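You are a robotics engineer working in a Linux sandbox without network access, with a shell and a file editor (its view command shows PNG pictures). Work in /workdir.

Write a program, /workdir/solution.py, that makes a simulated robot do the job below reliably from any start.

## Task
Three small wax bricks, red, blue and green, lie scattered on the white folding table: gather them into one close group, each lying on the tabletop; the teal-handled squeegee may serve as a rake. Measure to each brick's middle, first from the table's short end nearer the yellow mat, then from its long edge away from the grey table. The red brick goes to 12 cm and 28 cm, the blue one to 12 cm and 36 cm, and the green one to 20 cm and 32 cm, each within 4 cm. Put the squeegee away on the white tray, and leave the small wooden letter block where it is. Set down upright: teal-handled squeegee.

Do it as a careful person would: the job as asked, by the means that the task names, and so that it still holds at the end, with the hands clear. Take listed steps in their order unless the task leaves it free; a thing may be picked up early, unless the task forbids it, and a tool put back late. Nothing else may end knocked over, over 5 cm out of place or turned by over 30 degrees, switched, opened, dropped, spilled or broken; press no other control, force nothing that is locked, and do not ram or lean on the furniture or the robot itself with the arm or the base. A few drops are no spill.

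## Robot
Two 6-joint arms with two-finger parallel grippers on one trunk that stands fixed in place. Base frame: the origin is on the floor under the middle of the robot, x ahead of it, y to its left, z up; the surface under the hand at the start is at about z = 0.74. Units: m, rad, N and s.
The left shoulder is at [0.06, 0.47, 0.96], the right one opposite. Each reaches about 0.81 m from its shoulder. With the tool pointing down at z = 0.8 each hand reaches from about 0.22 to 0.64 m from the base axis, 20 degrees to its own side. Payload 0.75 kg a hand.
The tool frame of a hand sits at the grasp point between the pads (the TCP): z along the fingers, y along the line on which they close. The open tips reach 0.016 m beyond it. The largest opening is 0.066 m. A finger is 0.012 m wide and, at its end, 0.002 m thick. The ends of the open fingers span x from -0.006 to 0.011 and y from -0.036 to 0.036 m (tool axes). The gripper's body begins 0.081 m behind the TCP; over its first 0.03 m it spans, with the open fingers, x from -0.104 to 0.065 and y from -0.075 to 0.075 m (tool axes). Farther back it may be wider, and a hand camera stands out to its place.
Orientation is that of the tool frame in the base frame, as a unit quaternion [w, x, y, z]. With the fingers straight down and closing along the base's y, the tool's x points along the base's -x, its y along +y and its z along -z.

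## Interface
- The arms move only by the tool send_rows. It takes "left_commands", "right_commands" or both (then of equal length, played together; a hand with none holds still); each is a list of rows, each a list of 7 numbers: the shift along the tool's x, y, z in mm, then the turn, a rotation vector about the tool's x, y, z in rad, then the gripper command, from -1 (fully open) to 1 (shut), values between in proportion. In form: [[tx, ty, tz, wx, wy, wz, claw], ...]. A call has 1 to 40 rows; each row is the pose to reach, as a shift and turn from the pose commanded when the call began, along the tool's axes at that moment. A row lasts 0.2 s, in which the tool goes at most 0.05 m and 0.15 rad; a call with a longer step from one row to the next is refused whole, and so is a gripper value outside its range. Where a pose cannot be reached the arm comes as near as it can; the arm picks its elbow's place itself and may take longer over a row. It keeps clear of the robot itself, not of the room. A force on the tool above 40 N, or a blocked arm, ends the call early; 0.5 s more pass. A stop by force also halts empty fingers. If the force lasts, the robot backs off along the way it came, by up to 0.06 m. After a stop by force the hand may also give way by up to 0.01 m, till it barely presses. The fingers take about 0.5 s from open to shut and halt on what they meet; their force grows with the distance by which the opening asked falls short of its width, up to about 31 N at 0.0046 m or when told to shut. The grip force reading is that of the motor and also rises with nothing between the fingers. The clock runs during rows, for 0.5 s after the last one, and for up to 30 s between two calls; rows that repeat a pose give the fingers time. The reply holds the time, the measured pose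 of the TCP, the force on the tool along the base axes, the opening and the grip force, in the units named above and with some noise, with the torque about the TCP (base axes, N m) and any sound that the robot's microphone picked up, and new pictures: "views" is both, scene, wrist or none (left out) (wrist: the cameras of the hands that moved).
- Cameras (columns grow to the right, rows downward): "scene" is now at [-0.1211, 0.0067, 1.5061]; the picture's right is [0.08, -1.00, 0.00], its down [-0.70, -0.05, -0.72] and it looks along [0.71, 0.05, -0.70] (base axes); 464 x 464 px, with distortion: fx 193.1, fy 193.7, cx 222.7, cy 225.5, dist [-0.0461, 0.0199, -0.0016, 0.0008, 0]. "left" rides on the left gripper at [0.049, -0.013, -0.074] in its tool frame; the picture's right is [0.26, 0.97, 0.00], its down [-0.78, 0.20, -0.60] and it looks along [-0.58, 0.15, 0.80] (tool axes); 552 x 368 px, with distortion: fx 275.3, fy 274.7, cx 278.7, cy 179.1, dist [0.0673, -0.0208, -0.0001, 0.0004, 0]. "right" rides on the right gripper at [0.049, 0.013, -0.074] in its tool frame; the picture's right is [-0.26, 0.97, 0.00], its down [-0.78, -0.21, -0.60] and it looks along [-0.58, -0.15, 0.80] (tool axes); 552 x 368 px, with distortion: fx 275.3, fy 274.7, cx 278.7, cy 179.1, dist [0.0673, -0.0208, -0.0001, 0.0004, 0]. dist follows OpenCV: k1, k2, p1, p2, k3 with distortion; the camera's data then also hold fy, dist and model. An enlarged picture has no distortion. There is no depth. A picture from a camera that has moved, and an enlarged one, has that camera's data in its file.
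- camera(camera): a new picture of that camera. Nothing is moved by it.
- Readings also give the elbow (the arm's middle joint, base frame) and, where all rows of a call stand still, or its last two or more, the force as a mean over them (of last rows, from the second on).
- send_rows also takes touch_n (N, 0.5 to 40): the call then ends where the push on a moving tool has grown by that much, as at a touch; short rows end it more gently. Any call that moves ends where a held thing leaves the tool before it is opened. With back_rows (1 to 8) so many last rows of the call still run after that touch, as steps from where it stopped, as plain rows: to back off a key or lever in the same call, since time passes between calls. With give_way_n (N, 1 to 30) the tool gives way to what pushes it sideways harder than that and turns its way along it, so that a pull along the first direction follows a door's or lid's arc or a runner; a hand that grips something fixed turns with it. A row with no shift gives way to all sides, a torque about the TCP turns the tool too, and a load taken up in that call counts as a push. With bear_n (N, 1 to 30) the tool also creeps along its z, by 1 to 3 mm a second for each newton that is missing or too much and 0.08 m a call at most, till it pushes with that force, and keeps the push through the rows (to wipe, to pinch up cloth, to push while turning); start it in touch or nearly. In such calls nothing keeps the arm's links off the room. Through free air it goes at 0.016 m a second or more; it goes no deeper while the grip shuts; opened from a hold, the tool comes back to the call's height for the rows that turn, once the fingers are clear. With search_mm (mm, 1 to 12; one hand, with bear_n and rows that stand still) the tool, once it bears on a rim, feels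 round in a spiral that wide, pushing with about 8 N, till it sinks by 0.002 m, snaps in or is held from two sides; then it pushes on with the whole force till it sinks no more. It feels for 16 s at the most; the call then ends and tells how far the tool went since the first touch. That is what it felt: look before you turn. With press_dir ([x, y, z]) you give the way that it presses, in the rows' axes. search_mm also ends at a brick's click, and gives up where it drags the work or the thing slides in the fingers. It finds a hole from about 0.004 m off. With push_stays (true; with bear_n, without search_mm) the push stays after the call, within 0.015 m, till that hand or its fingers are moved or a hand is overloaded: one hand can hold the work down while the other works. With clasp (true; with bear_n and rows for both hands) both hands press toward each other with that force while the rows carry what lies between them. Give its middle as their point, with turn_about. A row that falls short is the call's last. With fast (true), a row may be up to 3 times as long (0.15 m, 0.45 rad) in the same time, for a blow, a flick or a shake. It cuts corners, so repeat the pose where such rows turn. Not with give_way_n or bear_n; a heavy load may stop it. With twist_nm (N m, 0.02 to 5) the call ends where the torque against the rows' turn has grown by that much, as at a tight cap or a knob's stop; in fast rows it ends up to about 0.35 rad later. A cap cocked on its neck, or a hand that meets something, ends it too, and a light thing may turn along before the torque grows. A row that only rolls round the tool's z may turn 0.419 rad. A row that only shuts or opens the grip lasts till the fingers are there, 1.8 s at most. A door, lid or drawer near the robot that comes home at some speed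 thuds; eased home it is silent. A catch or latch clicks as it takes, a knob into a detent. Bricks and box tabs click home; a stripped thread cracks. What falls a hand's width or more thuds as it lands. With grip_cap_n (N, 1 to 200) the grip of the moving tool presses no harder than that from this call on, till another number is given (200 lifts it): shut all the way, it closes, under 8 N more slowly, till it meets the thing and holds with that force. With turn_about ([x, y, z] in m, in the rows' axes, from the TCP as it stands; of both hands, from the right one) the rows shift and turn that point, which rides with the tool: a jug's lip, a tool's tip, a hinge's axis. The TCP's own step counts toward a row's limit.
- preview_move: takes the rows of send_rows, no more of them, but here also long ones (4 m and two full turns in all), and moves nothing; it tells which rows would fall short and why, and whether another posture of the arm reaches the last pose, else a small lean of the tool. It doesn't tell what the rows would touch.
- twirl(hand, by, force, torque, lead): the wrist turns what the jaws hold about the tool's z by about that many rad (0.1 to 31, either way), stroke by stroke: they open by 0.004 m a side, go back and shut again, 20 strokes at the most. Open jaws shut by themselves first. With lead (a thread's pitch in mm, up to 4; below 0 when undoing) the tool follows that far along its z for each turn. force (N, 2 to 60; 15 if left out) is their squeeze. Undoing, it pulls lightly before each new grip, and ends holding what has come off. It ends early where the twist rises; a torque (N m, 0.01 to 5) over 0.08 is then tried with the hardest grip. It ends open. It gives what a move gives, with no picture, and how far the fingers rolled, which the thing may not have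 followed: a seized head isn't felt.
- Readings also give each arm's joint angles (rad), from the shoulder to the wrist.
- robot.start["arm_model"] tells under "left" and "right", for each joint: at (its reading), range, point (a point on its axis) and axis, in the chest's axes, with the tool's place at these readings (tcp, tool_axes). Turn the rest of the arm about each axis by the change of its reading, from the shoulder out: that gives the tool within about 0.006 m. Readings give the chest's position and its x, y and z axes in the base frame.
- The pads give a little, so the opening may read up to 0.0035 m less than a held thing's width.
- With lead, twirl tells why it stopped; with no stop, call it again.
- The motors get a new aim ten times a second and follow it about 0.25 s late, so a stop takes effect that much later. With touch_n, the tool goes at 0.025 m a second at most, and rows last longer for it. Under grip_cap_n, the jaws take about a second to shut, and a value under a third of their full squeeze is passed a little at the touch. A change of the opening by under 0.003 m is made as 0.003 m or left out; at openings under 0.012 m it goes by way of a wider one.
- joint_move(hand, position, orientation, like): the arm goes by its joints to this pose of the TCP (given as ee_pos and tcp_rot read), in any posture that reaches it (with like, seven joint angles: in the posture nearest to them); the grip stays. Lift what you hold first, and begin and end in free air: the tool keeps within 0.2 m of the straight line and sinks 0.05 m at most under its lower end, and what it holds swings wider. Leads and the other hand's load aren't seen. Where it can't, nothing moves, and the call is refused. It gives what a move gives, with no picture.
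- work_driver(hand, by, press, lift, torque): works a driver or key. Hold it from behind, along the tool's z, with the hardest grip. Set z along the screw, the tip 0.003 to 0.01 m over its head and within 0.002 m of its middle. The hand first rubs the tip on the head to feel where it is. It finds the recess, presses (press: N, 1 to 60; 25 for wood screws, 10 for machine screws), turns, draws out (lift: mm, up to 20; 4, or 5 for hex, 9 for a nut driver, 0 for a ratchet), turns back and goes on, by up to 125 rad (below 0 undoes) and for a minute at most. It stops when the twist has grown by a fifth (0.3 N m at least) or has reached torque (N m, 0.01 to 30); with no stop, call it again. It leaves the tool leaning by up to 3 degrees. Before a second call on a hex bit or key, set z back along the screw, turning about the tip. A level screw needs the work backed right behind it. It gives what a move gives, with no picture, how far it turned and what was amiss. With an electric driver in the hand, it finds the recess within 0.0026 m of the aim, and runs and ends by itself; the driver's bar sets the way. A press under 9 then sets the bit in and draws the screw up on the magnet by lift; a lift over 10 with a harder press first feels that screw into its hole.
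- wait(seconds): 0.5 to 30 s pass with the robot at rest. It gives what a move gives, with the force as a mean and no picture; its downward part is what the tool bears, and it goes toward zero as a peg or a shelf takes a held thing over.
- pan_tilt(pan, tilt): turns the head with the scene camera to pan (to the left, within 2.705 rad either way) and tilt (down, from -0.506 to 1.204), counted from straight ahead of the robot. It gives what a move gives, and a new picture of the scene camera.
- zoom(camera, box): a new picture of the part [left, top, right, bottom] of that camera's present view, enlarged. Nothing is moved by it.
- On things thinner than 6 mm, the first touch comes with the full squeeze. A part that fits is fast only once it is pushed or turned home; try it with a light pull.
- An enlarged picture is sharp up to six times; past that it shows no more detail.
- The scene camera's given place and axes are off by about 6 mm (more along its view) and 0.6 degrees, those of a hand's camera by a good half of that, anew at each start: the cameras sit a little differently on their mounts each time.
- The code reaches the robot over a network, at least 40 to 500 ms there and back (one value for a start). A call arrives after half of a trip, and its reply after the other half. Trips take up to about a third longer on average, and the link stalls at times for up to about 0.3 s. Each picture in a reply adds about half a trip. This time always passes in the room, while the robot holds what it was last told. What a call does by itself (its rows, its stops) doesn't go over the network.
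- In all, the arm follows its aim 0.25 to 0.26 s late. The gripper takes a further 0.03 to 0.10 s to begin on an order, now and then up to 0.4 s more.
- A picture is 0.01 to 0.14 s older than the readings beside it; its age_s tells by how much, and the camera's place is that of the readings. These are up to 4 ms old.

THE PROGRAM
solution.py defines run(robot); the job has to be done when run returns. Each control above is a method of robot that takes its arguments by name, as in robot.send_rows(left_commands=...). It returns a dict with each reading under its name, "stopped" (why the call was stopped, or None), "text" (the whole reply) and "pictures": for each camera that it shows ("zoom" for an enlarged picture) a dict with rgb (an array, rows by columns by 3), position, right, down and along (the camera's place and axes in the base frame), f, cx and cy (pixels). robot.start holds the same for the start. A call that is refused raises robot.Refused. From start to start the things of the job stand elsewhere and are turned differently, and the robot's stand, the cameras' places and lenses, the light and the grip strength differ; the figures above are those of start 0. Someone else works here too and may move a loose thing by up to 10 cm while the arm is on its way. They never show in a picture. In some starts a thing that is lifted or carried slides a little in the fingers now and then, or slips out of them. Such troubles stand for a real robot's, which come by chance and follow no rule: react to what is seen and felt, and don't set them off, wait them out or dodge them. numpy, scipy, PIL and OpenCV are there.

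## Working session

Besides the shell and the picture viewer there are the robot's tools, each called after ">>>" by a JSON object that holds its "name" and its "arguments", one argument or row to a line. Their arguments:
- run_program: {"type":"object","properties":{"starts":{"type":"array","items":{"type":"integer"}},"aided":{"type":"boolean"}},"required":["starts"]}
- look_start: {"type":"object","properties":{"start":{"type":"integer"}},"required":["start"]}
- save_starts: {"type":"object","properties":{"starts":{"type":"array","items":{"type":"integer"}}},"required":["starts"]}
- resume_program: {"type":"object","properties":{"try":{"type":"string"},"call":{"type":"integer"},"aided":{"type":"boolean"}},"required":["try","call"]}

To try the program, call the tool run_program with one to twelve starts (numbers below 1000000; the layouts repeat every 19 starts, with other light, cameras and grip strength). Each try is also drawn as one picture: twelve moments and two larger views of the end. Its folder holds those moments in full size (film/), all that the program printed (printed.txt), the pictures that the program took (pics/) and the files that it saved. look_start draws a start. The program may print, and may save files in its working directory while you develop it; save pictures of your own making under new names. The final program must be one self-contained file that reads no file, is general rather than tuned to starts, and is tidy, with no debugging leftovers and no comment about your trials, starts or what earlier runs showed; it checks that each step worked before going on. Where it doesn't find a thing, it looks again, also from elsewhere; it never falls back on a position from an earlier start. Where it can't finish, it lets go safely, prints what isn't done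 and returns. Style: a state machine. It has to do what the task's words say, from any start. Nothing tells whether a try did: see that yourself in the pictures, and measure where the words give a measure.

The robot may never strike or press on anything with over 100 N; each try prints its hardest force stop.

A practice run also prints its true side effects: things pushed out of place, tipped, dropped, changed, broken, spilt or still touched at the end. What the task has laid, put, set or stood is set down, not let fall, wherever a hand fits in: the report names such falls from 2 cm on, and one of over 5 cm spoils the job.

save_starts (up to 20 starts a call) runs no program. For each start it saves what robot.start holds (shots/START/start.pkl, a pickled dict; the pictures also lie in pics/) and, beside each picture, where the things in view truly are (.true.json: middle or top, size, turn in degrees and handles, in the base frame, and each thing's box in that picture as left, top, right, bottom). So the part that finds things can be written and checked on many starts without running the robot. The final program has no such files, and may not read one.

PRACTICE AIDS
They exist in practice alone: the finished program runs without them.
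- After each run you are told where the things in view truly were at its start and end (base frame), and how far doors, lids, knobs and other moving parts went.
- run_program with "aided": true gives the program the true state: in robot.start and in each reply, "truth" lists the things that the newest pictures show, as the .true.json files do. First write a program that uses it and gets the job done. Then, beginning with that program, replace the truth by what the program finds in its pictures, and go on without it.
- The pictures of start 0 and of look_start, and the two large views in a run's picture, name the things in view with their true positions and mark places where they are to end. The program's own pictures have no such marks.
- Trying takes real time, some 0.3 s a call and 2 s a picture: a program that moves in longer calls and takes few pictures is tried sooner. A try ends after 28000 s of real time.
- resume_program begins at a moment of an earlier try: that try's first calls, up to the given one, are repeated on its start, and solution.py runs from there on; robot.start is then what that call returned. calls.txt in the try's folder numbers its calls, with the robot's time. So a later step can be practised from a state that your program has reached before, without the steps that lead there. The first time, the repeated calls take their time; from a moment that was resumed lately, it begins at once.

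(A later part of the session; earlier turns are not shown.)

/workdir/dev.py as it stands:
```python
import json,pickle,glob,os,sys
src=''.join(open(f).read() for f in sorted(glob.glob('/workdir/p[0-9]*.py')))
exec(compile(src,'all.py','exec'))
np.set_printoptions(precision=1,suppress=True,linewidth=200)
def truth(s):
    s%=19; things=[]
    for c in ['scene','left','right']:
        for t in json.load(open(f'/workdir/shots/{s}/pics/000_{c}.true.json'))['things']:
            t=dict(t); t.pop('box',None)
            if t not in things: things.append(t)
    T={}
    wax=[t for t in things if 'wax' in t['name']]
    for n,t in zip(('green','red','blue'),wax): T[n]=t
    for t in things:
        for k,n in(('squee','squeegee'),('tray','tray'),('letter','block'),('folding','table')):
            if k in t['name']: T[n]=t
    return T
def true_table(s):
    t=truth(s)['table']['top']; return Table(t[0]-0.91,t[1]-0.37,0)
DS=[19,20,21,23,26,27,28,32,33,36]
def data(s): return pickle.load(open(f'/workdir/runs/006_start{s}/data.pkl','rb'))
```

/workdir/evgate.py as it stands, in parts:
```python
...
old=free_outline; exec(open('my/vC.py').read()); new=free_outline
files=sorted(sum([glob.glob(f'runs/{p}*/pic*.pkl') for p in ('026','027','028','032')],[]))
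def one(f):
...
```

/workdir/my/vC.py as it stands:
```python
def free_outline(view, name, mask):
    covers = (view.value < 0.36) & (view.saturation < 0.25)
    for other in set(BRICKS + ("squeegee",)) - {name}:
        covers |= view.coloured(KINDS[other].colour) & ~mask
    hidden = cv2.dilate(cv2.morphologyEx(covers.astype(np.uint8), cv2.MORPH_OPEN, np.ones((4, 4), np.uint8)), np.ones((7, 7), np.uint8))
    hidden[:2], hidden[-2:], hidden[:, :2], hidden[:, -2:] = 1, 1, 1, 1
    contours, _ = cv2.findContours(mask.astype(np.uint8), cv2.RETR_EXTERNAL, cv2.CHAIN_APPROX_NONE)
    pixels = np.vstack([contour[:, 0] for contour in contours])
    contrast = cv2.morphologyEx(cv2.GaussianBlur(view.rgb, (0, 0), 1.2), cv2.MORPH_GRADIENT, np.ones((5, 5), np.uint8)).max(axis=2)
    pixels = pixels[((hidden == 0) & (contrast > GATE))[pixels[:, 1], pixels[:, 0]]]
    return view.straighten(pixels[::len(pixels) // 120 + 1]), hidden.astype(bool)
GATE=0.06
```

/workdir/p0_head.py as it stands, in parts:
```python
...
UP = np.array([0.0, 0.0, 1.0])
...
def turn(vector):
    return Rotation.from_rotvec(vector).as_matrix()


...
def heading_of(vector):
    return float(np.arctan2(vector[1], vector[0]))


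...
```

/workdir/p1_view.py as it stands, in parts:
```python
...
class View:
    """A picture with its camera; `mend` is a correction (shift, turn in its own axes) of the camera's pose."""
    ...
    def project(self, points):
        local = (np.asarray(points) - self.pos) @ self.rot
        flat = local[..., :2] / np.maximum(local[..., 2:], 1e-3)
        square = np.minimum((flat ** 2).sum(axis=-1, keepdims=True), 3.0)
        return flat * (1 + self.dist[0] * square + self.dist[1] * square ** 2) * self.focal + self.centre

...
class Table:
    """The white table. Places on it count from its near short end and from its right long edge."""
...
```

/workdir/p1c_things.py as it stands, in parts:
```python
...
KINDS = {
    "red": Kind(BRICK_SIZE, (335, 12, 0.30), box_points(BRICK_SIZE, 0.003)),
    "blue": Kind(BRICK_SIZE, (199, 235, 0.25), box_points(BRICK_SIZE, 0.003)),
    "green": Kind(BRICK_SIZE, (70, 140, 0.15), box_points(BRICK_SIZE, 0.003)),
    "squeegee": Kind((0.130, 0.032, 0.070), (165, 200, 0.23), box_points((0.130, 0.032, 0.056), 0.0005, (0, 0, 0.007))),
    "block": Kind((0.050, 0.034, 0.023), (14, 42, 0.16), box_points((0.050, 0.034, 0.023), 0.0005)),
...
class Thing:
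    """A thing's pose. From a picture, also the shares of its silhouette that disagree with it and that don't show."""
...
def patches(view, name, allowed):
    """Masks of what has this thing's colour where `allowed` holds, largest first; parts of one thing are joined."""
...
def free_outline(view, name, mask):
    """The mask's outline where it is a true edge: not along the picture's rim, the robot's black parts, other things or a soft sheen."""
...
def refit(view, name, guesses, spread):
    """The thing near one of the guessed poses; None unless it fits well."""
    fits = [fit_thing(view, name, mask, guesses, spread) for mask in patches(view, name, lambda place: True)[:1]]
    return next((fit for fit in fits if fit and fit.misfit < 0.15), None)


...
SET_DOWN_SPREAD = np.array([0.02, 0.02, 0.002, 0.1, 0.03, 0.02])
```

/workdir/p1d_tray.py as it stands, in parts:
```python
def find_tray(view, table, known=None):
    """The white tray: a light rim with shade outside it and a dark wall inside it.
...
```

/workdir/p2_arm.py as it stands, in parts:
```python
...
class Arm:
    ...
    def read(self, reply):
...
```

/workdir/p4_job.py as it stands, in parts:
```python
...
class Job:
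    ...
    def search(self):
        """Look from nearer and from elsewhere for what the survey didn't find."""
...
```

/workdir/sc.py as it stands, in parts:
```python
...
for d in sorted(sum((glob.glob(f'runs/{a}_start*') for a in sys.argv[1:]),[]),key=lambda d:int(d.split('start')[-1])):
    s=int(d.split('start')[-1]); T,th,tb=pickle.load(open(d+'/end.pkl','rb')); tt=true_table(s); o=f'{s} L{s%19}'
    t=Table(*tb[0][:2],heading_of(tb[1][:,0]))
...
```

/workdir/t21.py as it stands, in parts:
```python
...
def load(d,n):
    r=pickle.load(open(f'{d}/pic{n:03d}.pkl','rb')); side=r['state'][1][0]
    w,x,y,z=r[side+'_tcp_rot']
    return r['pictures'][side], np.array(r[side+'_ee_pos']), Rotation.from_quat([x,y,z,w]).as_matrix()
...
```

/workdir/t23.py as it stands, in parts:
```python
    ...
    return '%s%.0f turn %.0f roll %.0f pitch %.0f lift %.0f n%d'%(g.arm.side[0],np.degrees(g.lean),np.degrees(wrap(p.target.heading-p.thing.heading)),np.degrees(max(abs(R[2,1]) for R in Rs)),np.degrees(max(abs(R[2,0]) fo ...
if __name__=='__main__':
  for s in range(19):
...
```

View /workdir/my/a.png

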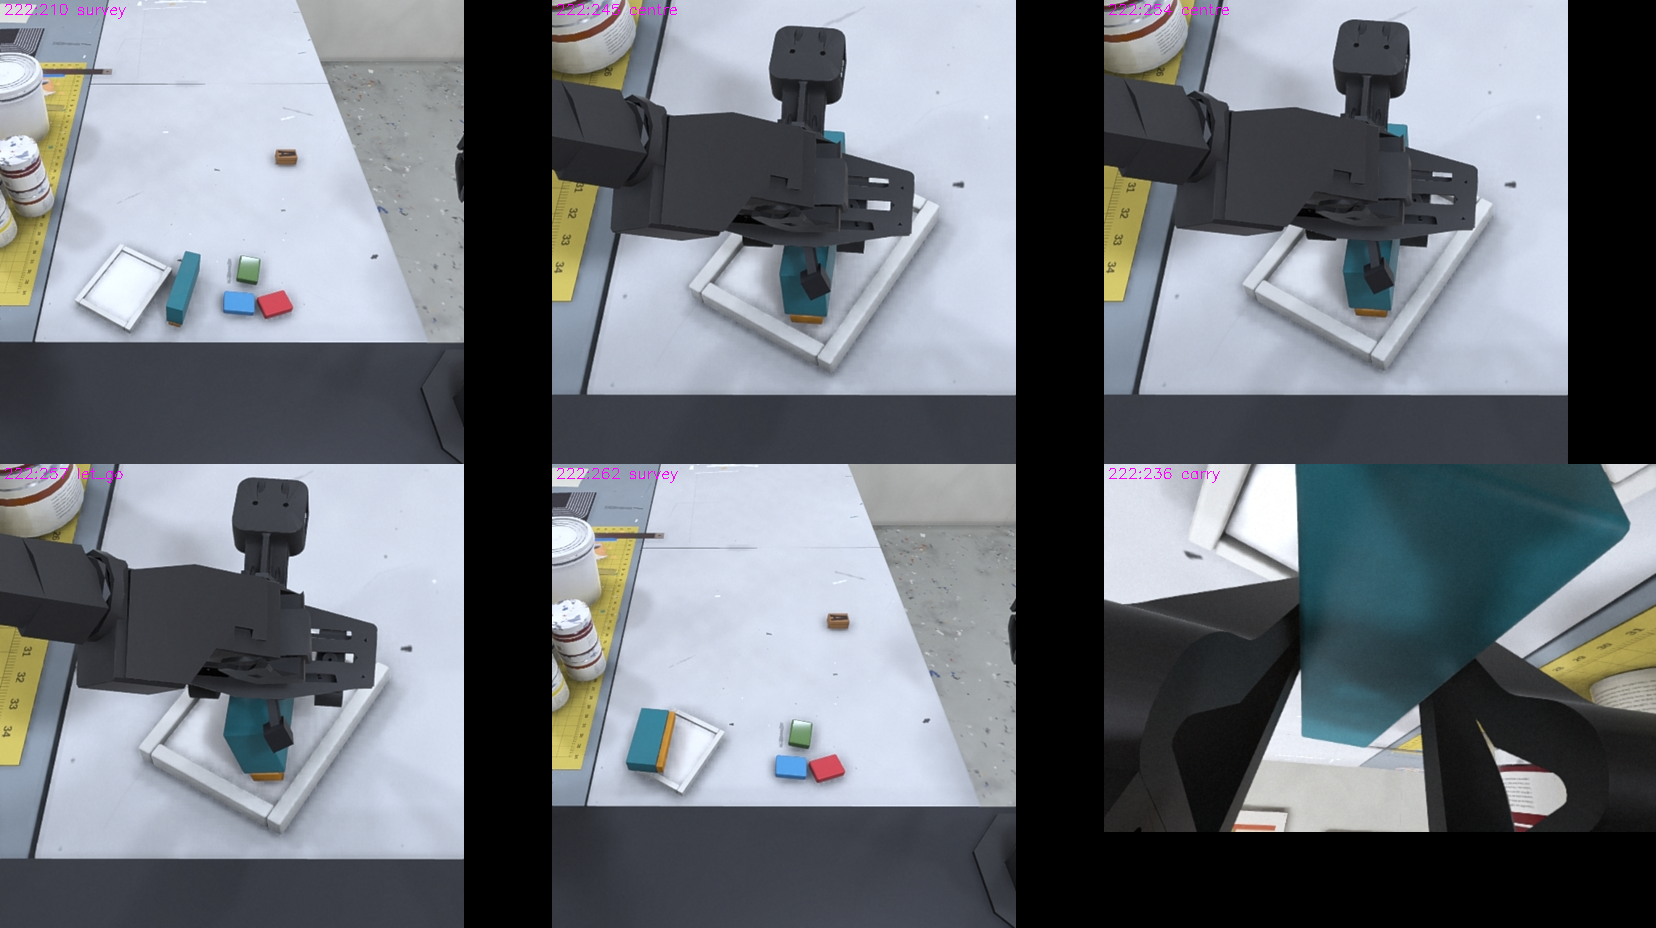

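```bash
cd /workdir; cat p1d_tray.py; sed -n '/def goal_poses/,/def free_poses/p' p3_plan.py
```

```text
def find_tray(view, table, known=None):
    """The white tray: a light rim with shade outside it and a dark wall inside it.

    Where it is `known` to have stood, less of it needs to show."""
    cell, half = 0.002, 290
    length, width, height = KINDS["tray"].size
    offsets = np.arange(-half, half + 1) * cell
    along, across = np.meshgrid(0.38 + offsets, Table.WIDTH / 2 + offsets)
    pale = np.where((view.value < 0.36) | ((view.saturation > 0.25) & view.coloured((60, 15, 0.25))), np.nan, view.grey)
    top = view.sample(pale, table.point(along, across, height))
    weight = ((along > 0.02) & (along < 0.8) & (across > 0.02) & (across < Table.WIDTH - 0.02)).astype(np.float32)
    if known:
        weight *= 1 + (np.linalg.norm(table.point(along, across, height / 2) - known.pos, axis=-1) < 0.012)
    best = (0.0, None, None)
    for degrees in range(0, 180, 3):
        spin = cv2.getRotationMatrix2D((half, half), degrees, 1)
        grey = cv2.warpAffine(top, spin, top.shape, borderValue=np.nan)
        score = np.zeros_like(grey)
        for axis, reach, side in ((1, length / 2, width), (0, width / 2, length)):
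            for sign in (-1, 1):
                outside, rim, wall, floor = (np.roll(grey, -sign * round((reach - inward) / cell), axis)
                                             for inward in (-0.004, 0.005, 0.013, 0.021))
                evidence = np.clip(rim - outside, -0.04, 0.1) + np.clip(np.minimum(rim, floor) - wall, -0.02, 0.1)
                span = int((side - 0.03) / cell) | 1
                score += cv2.blur(np.nan_to_num(evidence), (1, span) if axis else (span, 1))
        score *= cv2.warpAffine(weight, spin, top.shape)
        row, column = np.unravel_index(score.argmax(), score.shape)
        if score[row, column] > best[0]:
            best = (score[row, column], (cv2.invertAffineTransform(spin) @ [column, row, 1] - half) * cell, np.radians(degrees))
    score, shift, heading = best
    if score < 0.3:
        return None
    return Thing("tray", table.point(0.38 + shift[0], Table.WIDTH / 2 + shift[1], height / 2), table.rot @ yawed(heading))
    def goal_poses(self, name, headings=np.arange(24) * np.pi / 12):
        if name == "squeegee":
            askew = np.radians([-33, -20, 0, 20, 33])
            headings = self.things["tray"].heading + np.r_[askew, askew + np.pi]
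            return Poses(name, [self.goal(name)], headings, [0, 0.5, 0.8, 0.5, 0] * 2, self.obstacles(name, "tray"))
        shifts = [np.zeros(3)] + [radius * towards(a) for radius in (0.007, 0.014) for a in np.arange(8) * np.pi / 4]
        costs = np.add.outer(150 * np.linalg.norm(shifts, axis=1), 0.1 * np.abs(np.sin(2 * np.array(headings))))
        return Poses(name, self.goal(name) + shifts, headings, costs, self.obstacles(name))

    def free_poses(self, name, places, costs, headings=np.arange(18) * np.pi / 9):
```

```bash
cd /workdir; grep -l "TRUE" runs/*/log.txt | tr '\n' ' '; cat > seat.py <<'E'
import glob,re,sys,numpy as np
V=lambda s:np.array(s.split(),float)
rows=[]
for f in sorted(sum([glob.glob(f'runs/{p}*/log.txt') for p in sys.argv[1:]],[])):
    st=None;last=None;seq=[];fin=False
    L=open(f).read().splitlines()
    for i,l in enumerate(L):
        m=re.match(r'\[\d+s #\d+\] (\w+)',l)
        if m: st=m.group(1)
        if 'PLAN' in l: fin='final True' in l; seq=[]
        m=re.search(r'#(\d+) SEAT (None|squeegee \[(.*?)\] hd (\S+) tilt (\S+) mis (\S+) foot-tray \[(.*?)\])',l)
        if m:
            seq.append((st,m.group(1),None if m.group(2)=='None' else (float(m.group(4)),float(m.group(5)),V(m.group(7)))))
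            if st=='let_go':
                t=q=None
                for l2 in L[i+1:i+20]:
                    a=re.match(r'\s+tray \[(.*?)\] hd (\S+)',l2); b=re.match(r'\s+squeegee \[(.*?)\] hd (\S+) tilt (\S+)',l2)
                    if a: t=V(a.group(1)),float(a.group(2))
                    if b: q=V(b.group(1)),float(b.group(2)),float(b.group(3))
                s=seq[-1][2]
                on=t and q and np.hypot(*(q[0]-t[0])[:2])<0.07
                if on or s is None or s[1]>4.5: print(f[5:-8],'#'+seq[-1][1],'n',len(seq),'before',seq[-2][2] if len(seq)>1 else '','open',s,'survey',on and (np.round(1000*(q[0]-t[0])[:2]),(q[1]-t[1]+90)%180-90,q[2]))
E
python seat.py 026 027 028 029 033 034 | sed 's/array//g' | cut -c1-190
```

```text
runs/012_start39/log.txt runs/012_start42/log.txt runs/012_start45/log.txt runs/012_start47/log.txt runs/013_start57/log.txt runs/013_start58/log.txt runs/013_start59/log.txt runs/013_start60/log.txt runs/013_start61/log.txt runs/013_start62/log.txt runs/013_start63/log.txt runs/013_start64/log.txt runs/013_start65/log.txt runs/013_start66/log.txt runs/014_start61/log.txt runs/014_start67/log.txt runs/014_start68/log.txt runs/014_start69/log.txt runs/014_start70/log.txt runs/014_start71/log.txt runs/014_start72/log.txt runs/014_start73/log.txt runs/014_start74/log.txt runs/014_start75/log.txt runs/015_start61/log.txt runs/016_start61/log.txt runs/021_start61/log.txt runs/022_start61/log.txt runs/023_start61/log.txt runs/024_start76/log.txt runs/024_start77/log.txt runs/024_start78/log.txt runs/024_start79/log.txt runs/024_start81/log.txt runs/024_start83/log.txt runs/024_start84/log.txt runs/024_start85/log.txt 026_start100 #239 n 3 before (39.0, 2.6, ([2.732, 1.274])) open (39.0, 1.3, ([1.428, 1.323])) survey (([-1.,  5.]), 34.0,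 0.1)
026_start102 #194 n 2 before (51.0, 1.5, ([-2.181, -2.95 ])) open (50.0, 0.7, ([-1.931, -5.169])) survey (([ 1., -3.]), -33.0, 0.1)
026_start103 #169 n 3 before (60.0, 0.5, ([-3.048,  1.808])) open (59.0, 0.8, ([-1.768,  1.236])) survey (([-1.,  0.]), -34.0, 0.1)
026_start104 #203 n 3 before (-36.0, 1.6, ([0.276, 0.038])) open (-36.0, 1.3, ([-0.849,  2.249])) survey (([1., 6.]), 32.0, 0.0)
026_start105 #194 n 4 before (35.0, 2.4, ([-0.887,  0.023])) open (35.0, 2.5, ([-0.499, -2.089])) survey (([-5.,  2.]), -31.0, 0.1)
026_start106 #199 n 2 before (-109.0, 1.0, ([-2.229,  1.869])) open (-109.0, 1.3, ([-2.038,  2.472])) survey (([1., 6.]), 36.0, 0.1)
026_start107 #212 n 2 before (-149.0, 3.9, ([ 3.561, -1.208])) open (-150.0, 2.5, ([ 4.301, -1.843])) survey (([4., 4.]), -32.0, 0.1)
026_start108 #235 n 3 before (3.0, 2.8, ([-0.375, -0.666])) open (1.0, 0.8, ([-1.027, -4.861])) survey (([-1., -7.]), 26.0, 0.1)
026_start109 #184 n 2 before (54.0, 1.5, ([ 0.152, -2.854])) open (54.0, 1.9, ([ 2.033, -4.976])) survey (([ 2., -4.]), -36.0, 0.1)
026_start98 #199 n 3 before (50.0, 1.2, ([-1.867,  0.393])) open (50.0, 0.9, ([-2.191,  0.504])) survey (([1., 4.]), -33.0, 0.0)
026_start99 #225 n 2 before (-89.0, 2.3, ([-0.189, -2.158])) open (-88.0, 2.4, ([ 0.672, -1.997])) survey (([7., 2.]), -36.0, 0.0)
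027_start110 #193 n 3 before (81.0, 2.2, ([-0.028,  1.243])) open (81.0, 1.0, ([-0.39 , -1.272])) survey (([ 1., -1.]), -33.0, 0.0)
027_start111 #198 n 3 before (-10.0, 0.6, ([ 1.665, -0.978])) open (-10.0, 0.8, ([ 2.842, -0.873])) survey (([ 5., -1.]), 30.0, 0.1)
027_start112 #200 n 2 before (36.0, 2.7, ([ 1.949, -2.983])) open (36.0, 1.4, ([ 4.052, -3.843])) survey (([ 5., -1.]), 38.0, 0.1)
027_start113 #251 n 3 before (82.0, 1.5, ([0.4  , 0.128])) open (82.0, 0.9, ([0.181, 1.259])) survey (([-2., -1.]), -32.0, 0.0)
027_start114 #310 n 3 before (64.0, 1.0, ([-1.927, -0.966])) open (64.0, 0.9, ([-3.203, -0.565])) survey (([-2.,  2.]), -1.0, 0.1)
027_start115 #224 n 3 before (20.0, 1.4, ([-1.721, -1.521])) open (21.0, 1.9, ([-5.962,  1.303])) survey (([-4.,  0.]), 34.0, 0.1)
027_start116 #251 n 2 before (52.0, 2.3, ([ 0.395, -3.521])) open (52.0, 0.9, ([-0.566, -5.388])) survey (([ 0., -3.]), -32.0, 0.1)
027_start117 #205 n 3 before (50.0, 2.0, ([ 0.174, -1.443])) open (50.0, 1.1, ([ 1.872, -2.011])) survey (([2., 1.]), -30.0, 0.1)
027_start118 #197 n 2 before (-89.0, 1.0, ([-1.093,  2.408])) open (-88.0, 1.0, ([2.811, 1.482])) survey (([8., 7.]), -36.0, 0.0)
027_start119 #228 n 3 before (39.0, 1.0, ([ 1.596, -3.545])) open (39.0, 0.9, ([ 2.685, -4.748])) survey (([ 2., -3.]), 33.0, 0.0)
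027_start120 #205 n 3 before (26.0, 7.0, ([0.482, 1.948])) open (26.0, 3.2, ([-0.683,  1.575])) survey (([-1.,  7.]), 38.0, 0.1)
027_start121 #188 n 3 before (-64.0, 1.2, ([-0.356, -3.269])) open (-64.0, 1.2, ([-1.28 , -3.708])) survey (([-2., -1.]), 32.0, 0.1)
028_start122 #148 n 2 before (59.0, 0.7, ([ 2.135, -0.899])) open (59.0, 0.5, ([ 2.884, -0.313])) survey (([ 1., -1.]), -33.0, 0.0)
028_start123 #228 n 2 before (-37.0, 1.4, ([-3.917,  0.518])) open (-37.0, 1.3, ([-1.846,  0.332])) survey (([1., 0.]), 31.0, 0.0)
028_start124 #254 n 3 before (34.0, 2.5, ([2.373, 1.276])) open (34.0, 1.1, ([1.669, 0.736])) survey (([0., 6.]), -31.0, 0.1)
028_start125 #248 n 3 before (5.0, 2.9, ([-0.678, -1.542])) open (6.0, 2.0, ([-0.738, -2.075])) survey (([-1., -5.]), -31.0, 0.1)
028_start126 #205 n 2 before (-148.0, 3.4, ([ 1.465, -0.635])) open (-146.0, 1.6, ([0.623, 1.16 ])) survey (([1., 4.]), -31.0, 0.1)
028_start127 #287 n 3 before (-0.0, 1.1, ([ 2.005, -0.334])) open (1.0, 0.1, ([-0.127,  4.517])) survey (([1., 2.]), 25.0, 0.1)
028_start128 #220 n 2 before (54.0, 1.0, ([ 2.829, -0.406])) open (54.0, 1.3, ([ 5.156, -2.526])) survey (([ 8., -2.]), -37.0, 0.0)
028_start129 #201 n 2 before (80.0, 1.4, ([-2.742,  2.651])) open (80.0, 0.7, ([-4.09 ,  0.492])) survey (([-2.,  0.]), -34.0, 0.0)
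028_start130 #197 n 2 before (-11.0, 0.6, ([-1.094, -0.077])) open (-11.0, 0.6, ([-0.177, -1.123])) survey (([3., 0.]), 31.0, 0.1)
028_start131 #215 n 3 before (-32.0, 1.0, ([0.898, 1.242])) open (-32.0, 1.1, ([1.291, 2.187])) survey (([4., 3.]), -35.0, 0.0)
028_start132 #174 n 3 before (82.0, 2.8, ([-0.957, -0.906])) open (82.0, 0.9, ([-0.346,  3.907])) survey (([1., 4.]), -32.0, 0.0)
028_start133 #244 n 3 before (63.0, 0.7, ([ 1.381, -1.73 ])) open (64.0, 0.3, ([-0.87, -0.57])) survey (([-3.,  1.]), -1.0, 0.1)
029_start1 #246 n 3 before (20.0, 0.2, ([-0.478,  0.146])) open (21.0, 1.1, ([0.496, 1.918])) survey (([ 3., -1.]), 39.0, 0.1)
029_start11 #290 n 3 before (-110.0, 0.9, ([1.171, 0.174])) open (-111.0, 1.0, ([ 2.521, -2.475])) survey (([4., 1.]), 35.0, 0.1)
029_start5 #199 n 2 before (-27.0, 2.8, ([-2.526, -1.813])) open (-27.0, 0.9, ([ 0.622, -4.005])) survey (([ 2., -2.]), -33.0, 0.0)
033_start76 #308 n 3 before (-83.0, 0.3, ([-0.134, -0.302])) open (-83.0, 1.4, ([-2.613, -0.489])) survey (([-2.,  2.]), 29.0, 0.0)
033_start78 #268 n 2 before (52.0, 2.4, ([ 1.995, -0.228])) open (53.0, 1.3, ([ 3.599, -2.666])) survey (([ 3., -1.]), -31.0, 0.1)
033_start83 #292 n 4 before (54.0, 2.8, ([1.146, 3.063])) open (55.0, 2.2, ([3.579, 5.303])) survey (([2., 3.]), -28.0, 0.1)
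033_start84 #327 n 2 before (59.0, 0.5, ([ 0.982, -2.871])) open (58.0, 1.1, ([ 1.91 , -2.759])) survey (([ 2., -5.]), -39.0, 0.0)
033_start85 #409 n 3 before (-37.0, 1.0, ([-3.463,  0.196])) open (-37.0, 1.3, ([-3.643,  0.287])) survey (([0., 1.]), 31.0, 0.0)
034_start215 #198 n 2 before (25.0, 5.9, ([-2.658, -2.055])) open (24.0, 5.2, ([-1.778, -2.913])) survey (([-3.,  5.]), 37.0, 0.1)
034_start219 #205 n 2 before (36.0, 1.5, ([-2.243, -0.897])) open (36.0, 1.5, ([-3.078, -0.686])) survey (([-3.,  4.]), -31.0, 0.1)
034_start220 #195 n 2 before (-108.0, 2.3, ([-1.646,  2.229])) open (-109.0, 1.4, ([-0.851,  1.198])) survey (([1., 4.]), 37.0, 0.0)
034_start221 #194 n 2 before (-148.0, 3.3, ([ 3.656, -0.697])) open (-149.0, 2.2, ([ 4.648, -1.063])) survey (([5., 6.]), -31.0, 0.1)
034_start222 #257 n 3 before (2.0, 2.9, ([ 2.572, -2.137])) open (-1.0, 8.4, ([ 2.339, -7.698])) survey (([12., 54.]), 24.0, 90.0)
034_start223 #276 n 2 before (-125.0, 2.7, ([0.032, 3.449])) open (-125.0, 1.4, ([0.383, 3.949])) survey (([0., 6.]), -35.0, 0.1)
034_start224 #178 n 3 before (80.0, 2.1, ([ 1.733, -1.31 ])) open (80.0, 0.7, ([ 2.643, -2.567])) survey (([ 3., -3.]), -34.0, 0.0)
034_start225 #192 n 3 before (-10.0, 0.8, ([1.548, 1.156])) open (-9.0, 0.5, ([ 3.861, -0.617])) survey (([7., 0.]), 32.0, 0.1)
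034_start226 #205 n 3 before (32.0, 7.8, ([ 0.663, -0.088])) open (32.0, 1.9, ([ 1.73 , -0.999])) survey (([1., 2.]), 31.0, 0.1)
034_start227 #205 n 3 before (82.0, 2.9, ([-0.013,  1.79 ])) open (83.0, 1.7, ([-0.696,  2.128])) survey (([-1.,  1.]), -32.0, 0.1)
034_start228 #245 n 2 before (-96.0, 0.7, ([1.896, 0.482])) open (-97.0, 1.1, ([ 7.137, -2.004])) survey (([9., 2.]), 18.0, 0.0)
034_start229 #234 n 4 before (20.0, 2.3, ([ 1.06 , -0.006])) open (22.0, 1.2, ([-1.105,  3.564])) survey (([-2.,  6.]), 36.0, 0.1)
```

```bash
cd /workdir; cat > evseat.py <<'E'
exec(open('dev.py').read())
import re
cases=[]
for line in os.popen('python seat.py 026 027 028 029 033 034'):
    m=re.match(r'(\S+) #(\d+) .*survey \(array\(\[(.*?),(.*?)\]\), (\S+), (\S+)\)',line)
    if not m: continue
    d='runs/'+m.group(1); n=int(m.group(2)); ns=sorted(int(f[-7:-4]) for f in glob.glob(d+'/pic*.pkl')); i=ns.index(n)
    cases.append((d,[pickle.load(open(f'{d}/pic{k:03d}.pkl','rb')) for k in (ns[i-1],n)],np.array([float(m.group(3)),float(m.group(4))])-[1.3,1.6],float(m.group(6))>45))
def fit(r,spread,leans=(0,)):
    st=r['state']; v=View(r['pictures']['zoom'],st[3]); pos,rot=st[5]
    g=[]
    for a in leans:
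        R=rot@turn([a,0,0]); g.append((pos+0.003*UP+0.035*(R[:,2]-UP),R))
    s=refit(v,'squeegee',g,np.array(spread))
    return s and (1000*(s.foot-st[2]['tray'][0])[:2],np.degrees(s.tilt))
if __name__=='__main__':
  for spread in ([0.02,0.02,0.002,0.1,0.03,0.02],[0.02,0.02,0.002,0.03,0.03,0.02],[0.02,0.02,0.002,0.01,0.01,0.02],[0.02,0.02,0.001,0.03,0.01,0.05],[0.02,0.02,0.0005,0.01,0.01,0.1],[0.02,0.02,0.0005,0.003,0.003,0.1]):
    for k in (0,1):
        F=[(fit(c[1][k],spread),c) for c in cases]; E=np.array([f[0]-c[2] for f,c in F if f and not c[3]]); N=np.linalg.norm(E,axis=1)
        print(spread,'open' if k else 'held','none',sum(f is None for f,c in F),'mean',E.mean(axis=0),'sd',E.std(axis=0),'p50/90/max',np.percentile(N,[50,90,100]),'222:',[f for f,c in F if c[3]])
E
export OMP_NUM_THREADS=1 OPENBLAS_NUM_THREADS=1; time python evseat.py
```

```text
[0.02, 0.02, 0.002, 0.1, 0.03, 0.02] held none 0 mean [0.1 0.1] sd [2.8 2.8] p50/90/max [3.5 5.8 8.3] 222: [(array([ 2.6, -2.1]), np.float64(2.90432631095824))]
[0.02, 0.02, 0.002, 0.1, 0.03, 0.02] open none 0 mean [ 0.5 -0. ] sd [1.9 2.5] p50/90/max [2.4 5.1 6.8] 222: [(array([ 2.3, -7.7]), np.float64(8.400047795995738))]
[0.02, 0.02, 0.002, 0.03, 0.03, 0.02] held none 0 mean [0.1 0.2] sd [2.8 2.8] p50/90/max [3.5 5.7 8.4] 222: [(array([ 2.8, -2.4]), np.float64(2.4465931828307252))]
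[0.02, 0.02, 0.002, 0.03, 0.03, 0.02] open none 0 mean [ 0.5 -0.1] sd [2.  2.6] p50/90/max [2.4 5.3 6.3] 222: [(array([ 2.4, -5.6]), np.float64(6.8843971798371255))]
[0.02, 0.02, 0.002, 0.01, 0.01, 0.02] held none 0 mean [0.  0.3] sd [2.7 2.7] p50/90/max [3.1 5.5 8.5] 222: [(array([ 2.4, -3.8]), np.float64(0.760852532379653))]
[0.02, 0.02, 0.002, 0.01, 0.01, 0.02] open none 0 mean [0.5 0.1] sd [1.9 2.4] p50/90/max [2.1 5.1 6. ] 222: [(array([ 1.8, -2. ]), np.float64(0.6860958580563583))]
[0.02, 0.02, 0.001, 0.03, 0.01, 0.05] held none 0 mean [-0.1 -0.1] sd [2.9 3. ] p50/90/max [3.5 6.  9.3] 222: [(array([ 2.1, -4.7]), np.float64(2.4588820023257556))]
[0.02, 0.02, 0.001, 0.03, 0.01, 0.05] open none 0 mean [ 0.3 -0.4] sd [1.9 2.7] p50/90/max [2.1 5.8 7. ] 222: [(array([ 2.3, -8.6]), np.float64(7.287855273085529))]
[0.02, 0.02, 0.0005, 0.01, 0.01, 0.1] held none 0 mean [-0.4 -0. ] sd [3.  3.2] p50/90/max [3.1 6.7 9.7] 222: [(array([ 2.2, -4.8]), np.float64(0.8361900959150517))]
[0.02, 0.02, 0.0005, 0.01, 0.01, 0.1] open none 0 mean [ 0.1 -0.5] sd [2.  2.8] p50/90/max [2.2 6.1 7.1] 222: [(array([ 2.2, -6.6]), np.float64(0.7144224793995463))]
[0.02, 0.02, 0.0005, 0.003, 0.003, 0.1] held none 0 mean [-0.4  0. ] sd [3.  3.2] p50/90/max [3.2 6.8 9.7] 222: [(array([ 2.2, -4.7]), np.float64(0.08987998011717209))]
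[0.02, 0.02, 0.0005, 0.003, 0.003, 0.1] open none 0 mean [ 0.  -0.5] sd [2.1 2.7] p50/90/max [2.2 6.2 7.1] 222: [(array([ 2.2, -6.4]), np.float64(0.059570804270144474))]
real	0m41.350s
user	0m36.786s
sys	0m4.388s
```

```bash
cd /workdir; cat > t25.py <<'E'
exec(open('evseat.py').read().split("if __name__")[0])
F=[(np.linalg.norm(fit(c[1][1],SET_DOWN_SPREAD)[0]-c[2]),c) for c in cases if not c[3]]; F.sort(key=lambda x:-x[0]); L=[]
for e,c in F[:8]:
    r=c[1][1]; st=r['state']; p=r['pictures']['zoom']; v=View(p,st[3]); pos,rot=st[5]
    s=refit(v,'squeegee',[(pos+0.003*UP,rot)],SET_DOWN_SPREAD); end=pickle.load(open(c[0]+'/end.pkl','rb'))[1]
    im=np.ascontiguousarray(p['rgb'][...,::-1]); k=2; im=cv2.resize(im,None,fx=k,fy=k,interpolation=cv2.INTER_CUBIC); S=KINDS['squeegee'].shape
    def poly(P,col): cv2.polylines(im,[cv2.convexHull(np.round((v.project(P)+.5)*k).astype(np.int32))],True,col,1)
    poly(S@s.rot.T+s.pos,(0,0,255)); poly(S@end['squeegee'][1].T+end['squeegee'][0],(0,255,0))
    for t,col in((st[2]['tray'],(255,0,255)),(end['tray'],(0,200,0))): poly(np.array([[a*.08,b*.065,.009] for a in(-1,1) for b in(-1,1)])@t[1].T+t[0],col)
    m=patches(v,'squeegee',lambda p:True)[0]; o,_=free_outline(v,'squeegee',m)
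    for q in o+v.centre: cv2.circle(im,tuple(np.round((q+.5)*k).astype(int)),1,(0,255,255),-1)
    cx,cy=(v.project(pos)*k).astype(int); im=im[max(cy-240,0):,max(cx-240,0):][:480,:480].copy()
    cv2.putText(im,f'{c[0][5:]} {e:.1f}',(3,14),0,0.5,(255,0,255),1); L.append(im)
    print(c[0],'squeegee fit-survey',1000*(s.foot-end['squeegee'][0])[:2],'tray before-after',1000*(st[2]['tray'][0]-end['tray'][0])[:2],'z',s.pos[2]*1000)
cv2.imwrite('my/a.png',np.vstack([np.hstack(L[:4]),np.hstack(L[4:])]))
E
python t25.py
```

```text
runs/034_start215 squeegee fit-survey [ 1.6 -7.7] tray before-after [-0.1 -0.5] z 789.7492849116442
runs/026_start105 squeegee fit-survey [-0.3 -4.3] tray before-after [-4.5 -0.4] z 789.7232783124354
runs/026_start99 squeegee fit-survey [-1.7 -1. ] tray before-after [4.9 3.5] z 789.75224077764
runs/034_start221 squeegee fit-survey [ 0.5 -5.5] tray before-after [0.8 1.8] z 789.7962312377756
runs/027_start118 squeegee fit-survey [-3.5 -1.7] tray before-after [2.1 4. ] z 789.7794404999764
runs/027_start113 squeegee fit-survey [-1.5 -0.9] tray before-after [-2.8 -3.5] z 788.001869117608
runs/033_start83 squeegee fit-survey [-2.9 -3.3] tray before-after [-4.6 -5.6] z 789.968104341695
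runs/026_start107 squeegee fit-survey [ 0.8 -5.8] tray before-after [0. 0.] z 789.7555036575511
```

View /workdir/my/a.png

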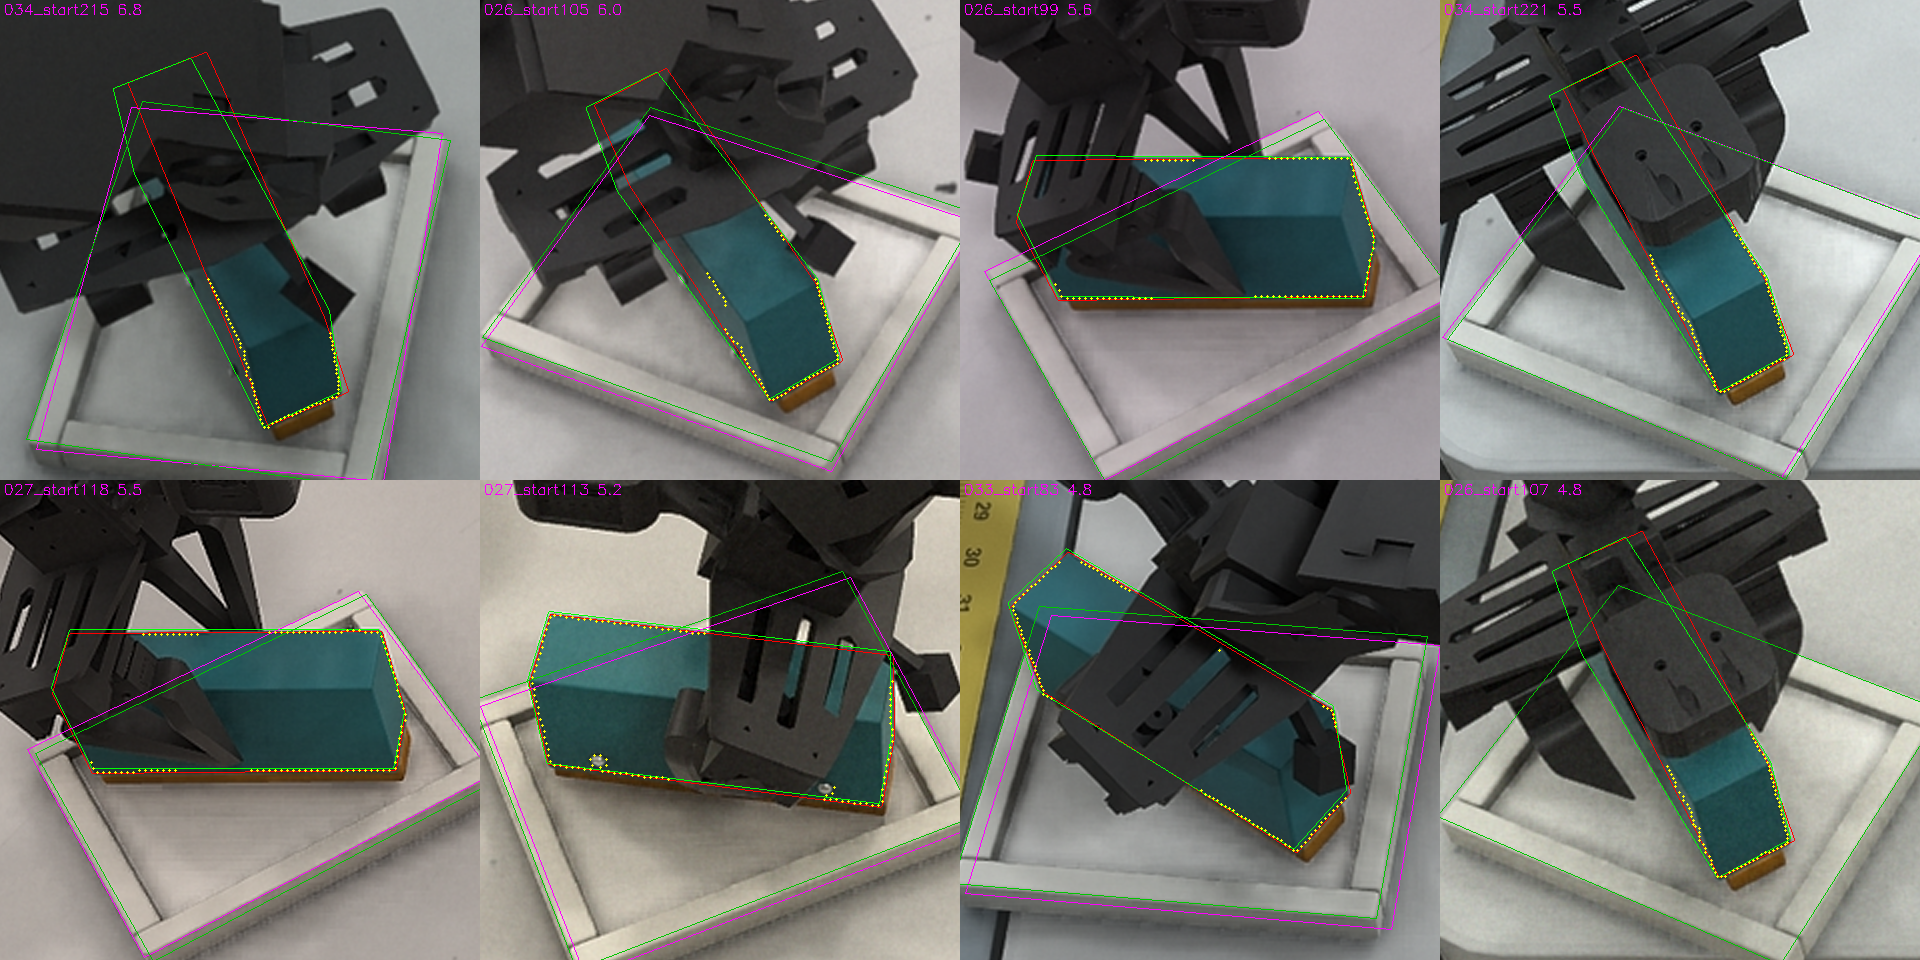

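```bash
cd /workdir; cat > t26.py <<'E'
exec(open('evseat.py').read().split("if __name__")[0])
exec(open('my/vC.py').read())
import time
ends=[pickle.load(open(c[0]+'/end.pkl','rb'))[1] for c in cases]
def stats(E): E=np.array(E); return 'mean %s sd %s p50/90/max %s'%(E.mean(axis=0),E.std(axis=0),np.percentile(np.linalg.norm(E-E.mean(axis=0),axis=1),[50,90,100]))
for GATE in (0.06,0.12,0.2,0.3):
    E=[];T=[]
    for c,e in zip(cases,ends):
        f=fit(c[1][1],SET_DOWN_SPREAD)
        if c[3]: print('222',f); continue
        if not f: print('none',c[0]); continue
        E.append(f[0]+1000*(c[1][1]['state'][2]['tray'][0]-e['squeegee'][0])[:2]); T.append(f[1])
    print(GATE,stats(E),'tilt',np.percentile(T,[50,90,100]))
E=[];E0=[]
for c,e in zip(cases,ends):
    r=c[1][1]; st=r['state']; v=View(r['pictures']['zoom'],st[3]); tb=Table(*st[4][0][:2],heading_of(st[4][1][:,0])); t0=time.time()
    t=find_tray(v,tb,Thing('tray',*st[2]['tray']))
    E0.append(1000*(st[2]['tray'][0]-e['tray'][0])[:2])
    if not t: print('none',c[0]); continue
    E.append(1000*(t.pos-e['tray'][0])[:2])
    if np.linalg.norm(E[-1])>4: print(c[0],E[-1],E0[-1])
print('tray old',stats(E0)); print('tray new',stats(E),time.time()-t0)
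E
export OMP_NUM_THREADS=1 OPENBLAS_NUM_THREADS=1; time python t26.py
```

```text
222 (array([ 2.3, -7.7]), np.float64(8.400047795995738))
0.06 mean [-2.1 -1.6] sd [1.1 1.9] p50/90/max [1.4 3.1 7.1] tilt [1.2 2.1 5.2]
222 (array([ 2.3, -7.7]), np.float64(8.400047795995738))
0.12 mean [-2.3 -1.5] sd [0.9 1.4] p50/90/max [1.3 2.5 4.9] tilt [1.2 1.9 3.1]
222 (array([ 2.4, -7.4]), np.float64(8.301673386303104))
0.2 mean [-2.1 -1.4] sd [1.1 1.2] p50/90/max [1.3 2.4 5.1] tilt [1.  2.1 4.3]
none runs/026_start107
none runs/034_start215
none runs/034_start221
222 (array([ 2.7, -6. ]), np.float64(8.050679609170155))
0.3 mean [-2.4 -1.1] sd [2.  1.4] p50/90/max [1.8 4.  5.6] tilt [0.8 3.6 5.4]
runs/026_start100 [-2.4 -4.2] [-4.2  1.6]
runs/026_start102 [-2.4 -3.8] [0. 0.]
runs/026_start99 [3.2 2.3] [4.9 3.5]
runs/027_start119 [-1.6 -4.2] [-4.  -0.4]
runs/028_start133 [-5.1 -6.5] [-4.5 -0.2]
runs/034_start223 [-4.  0.] [-2.  0.]
runs/034_start228 [-0.2  4.5] [-0.2  4.5]
tray old mean [-1.3  0. ] sd [1.7 1.8] p50/90/max [1.3 3.8 7.1]
tray new mean [-1.  -0.5] sd [1.4 1.8] p50/90/max [1.2 3.4 7.2] 1.0567784309387207
real	1m7.196s
user	1m8.638s
sys	0m4.118s
```

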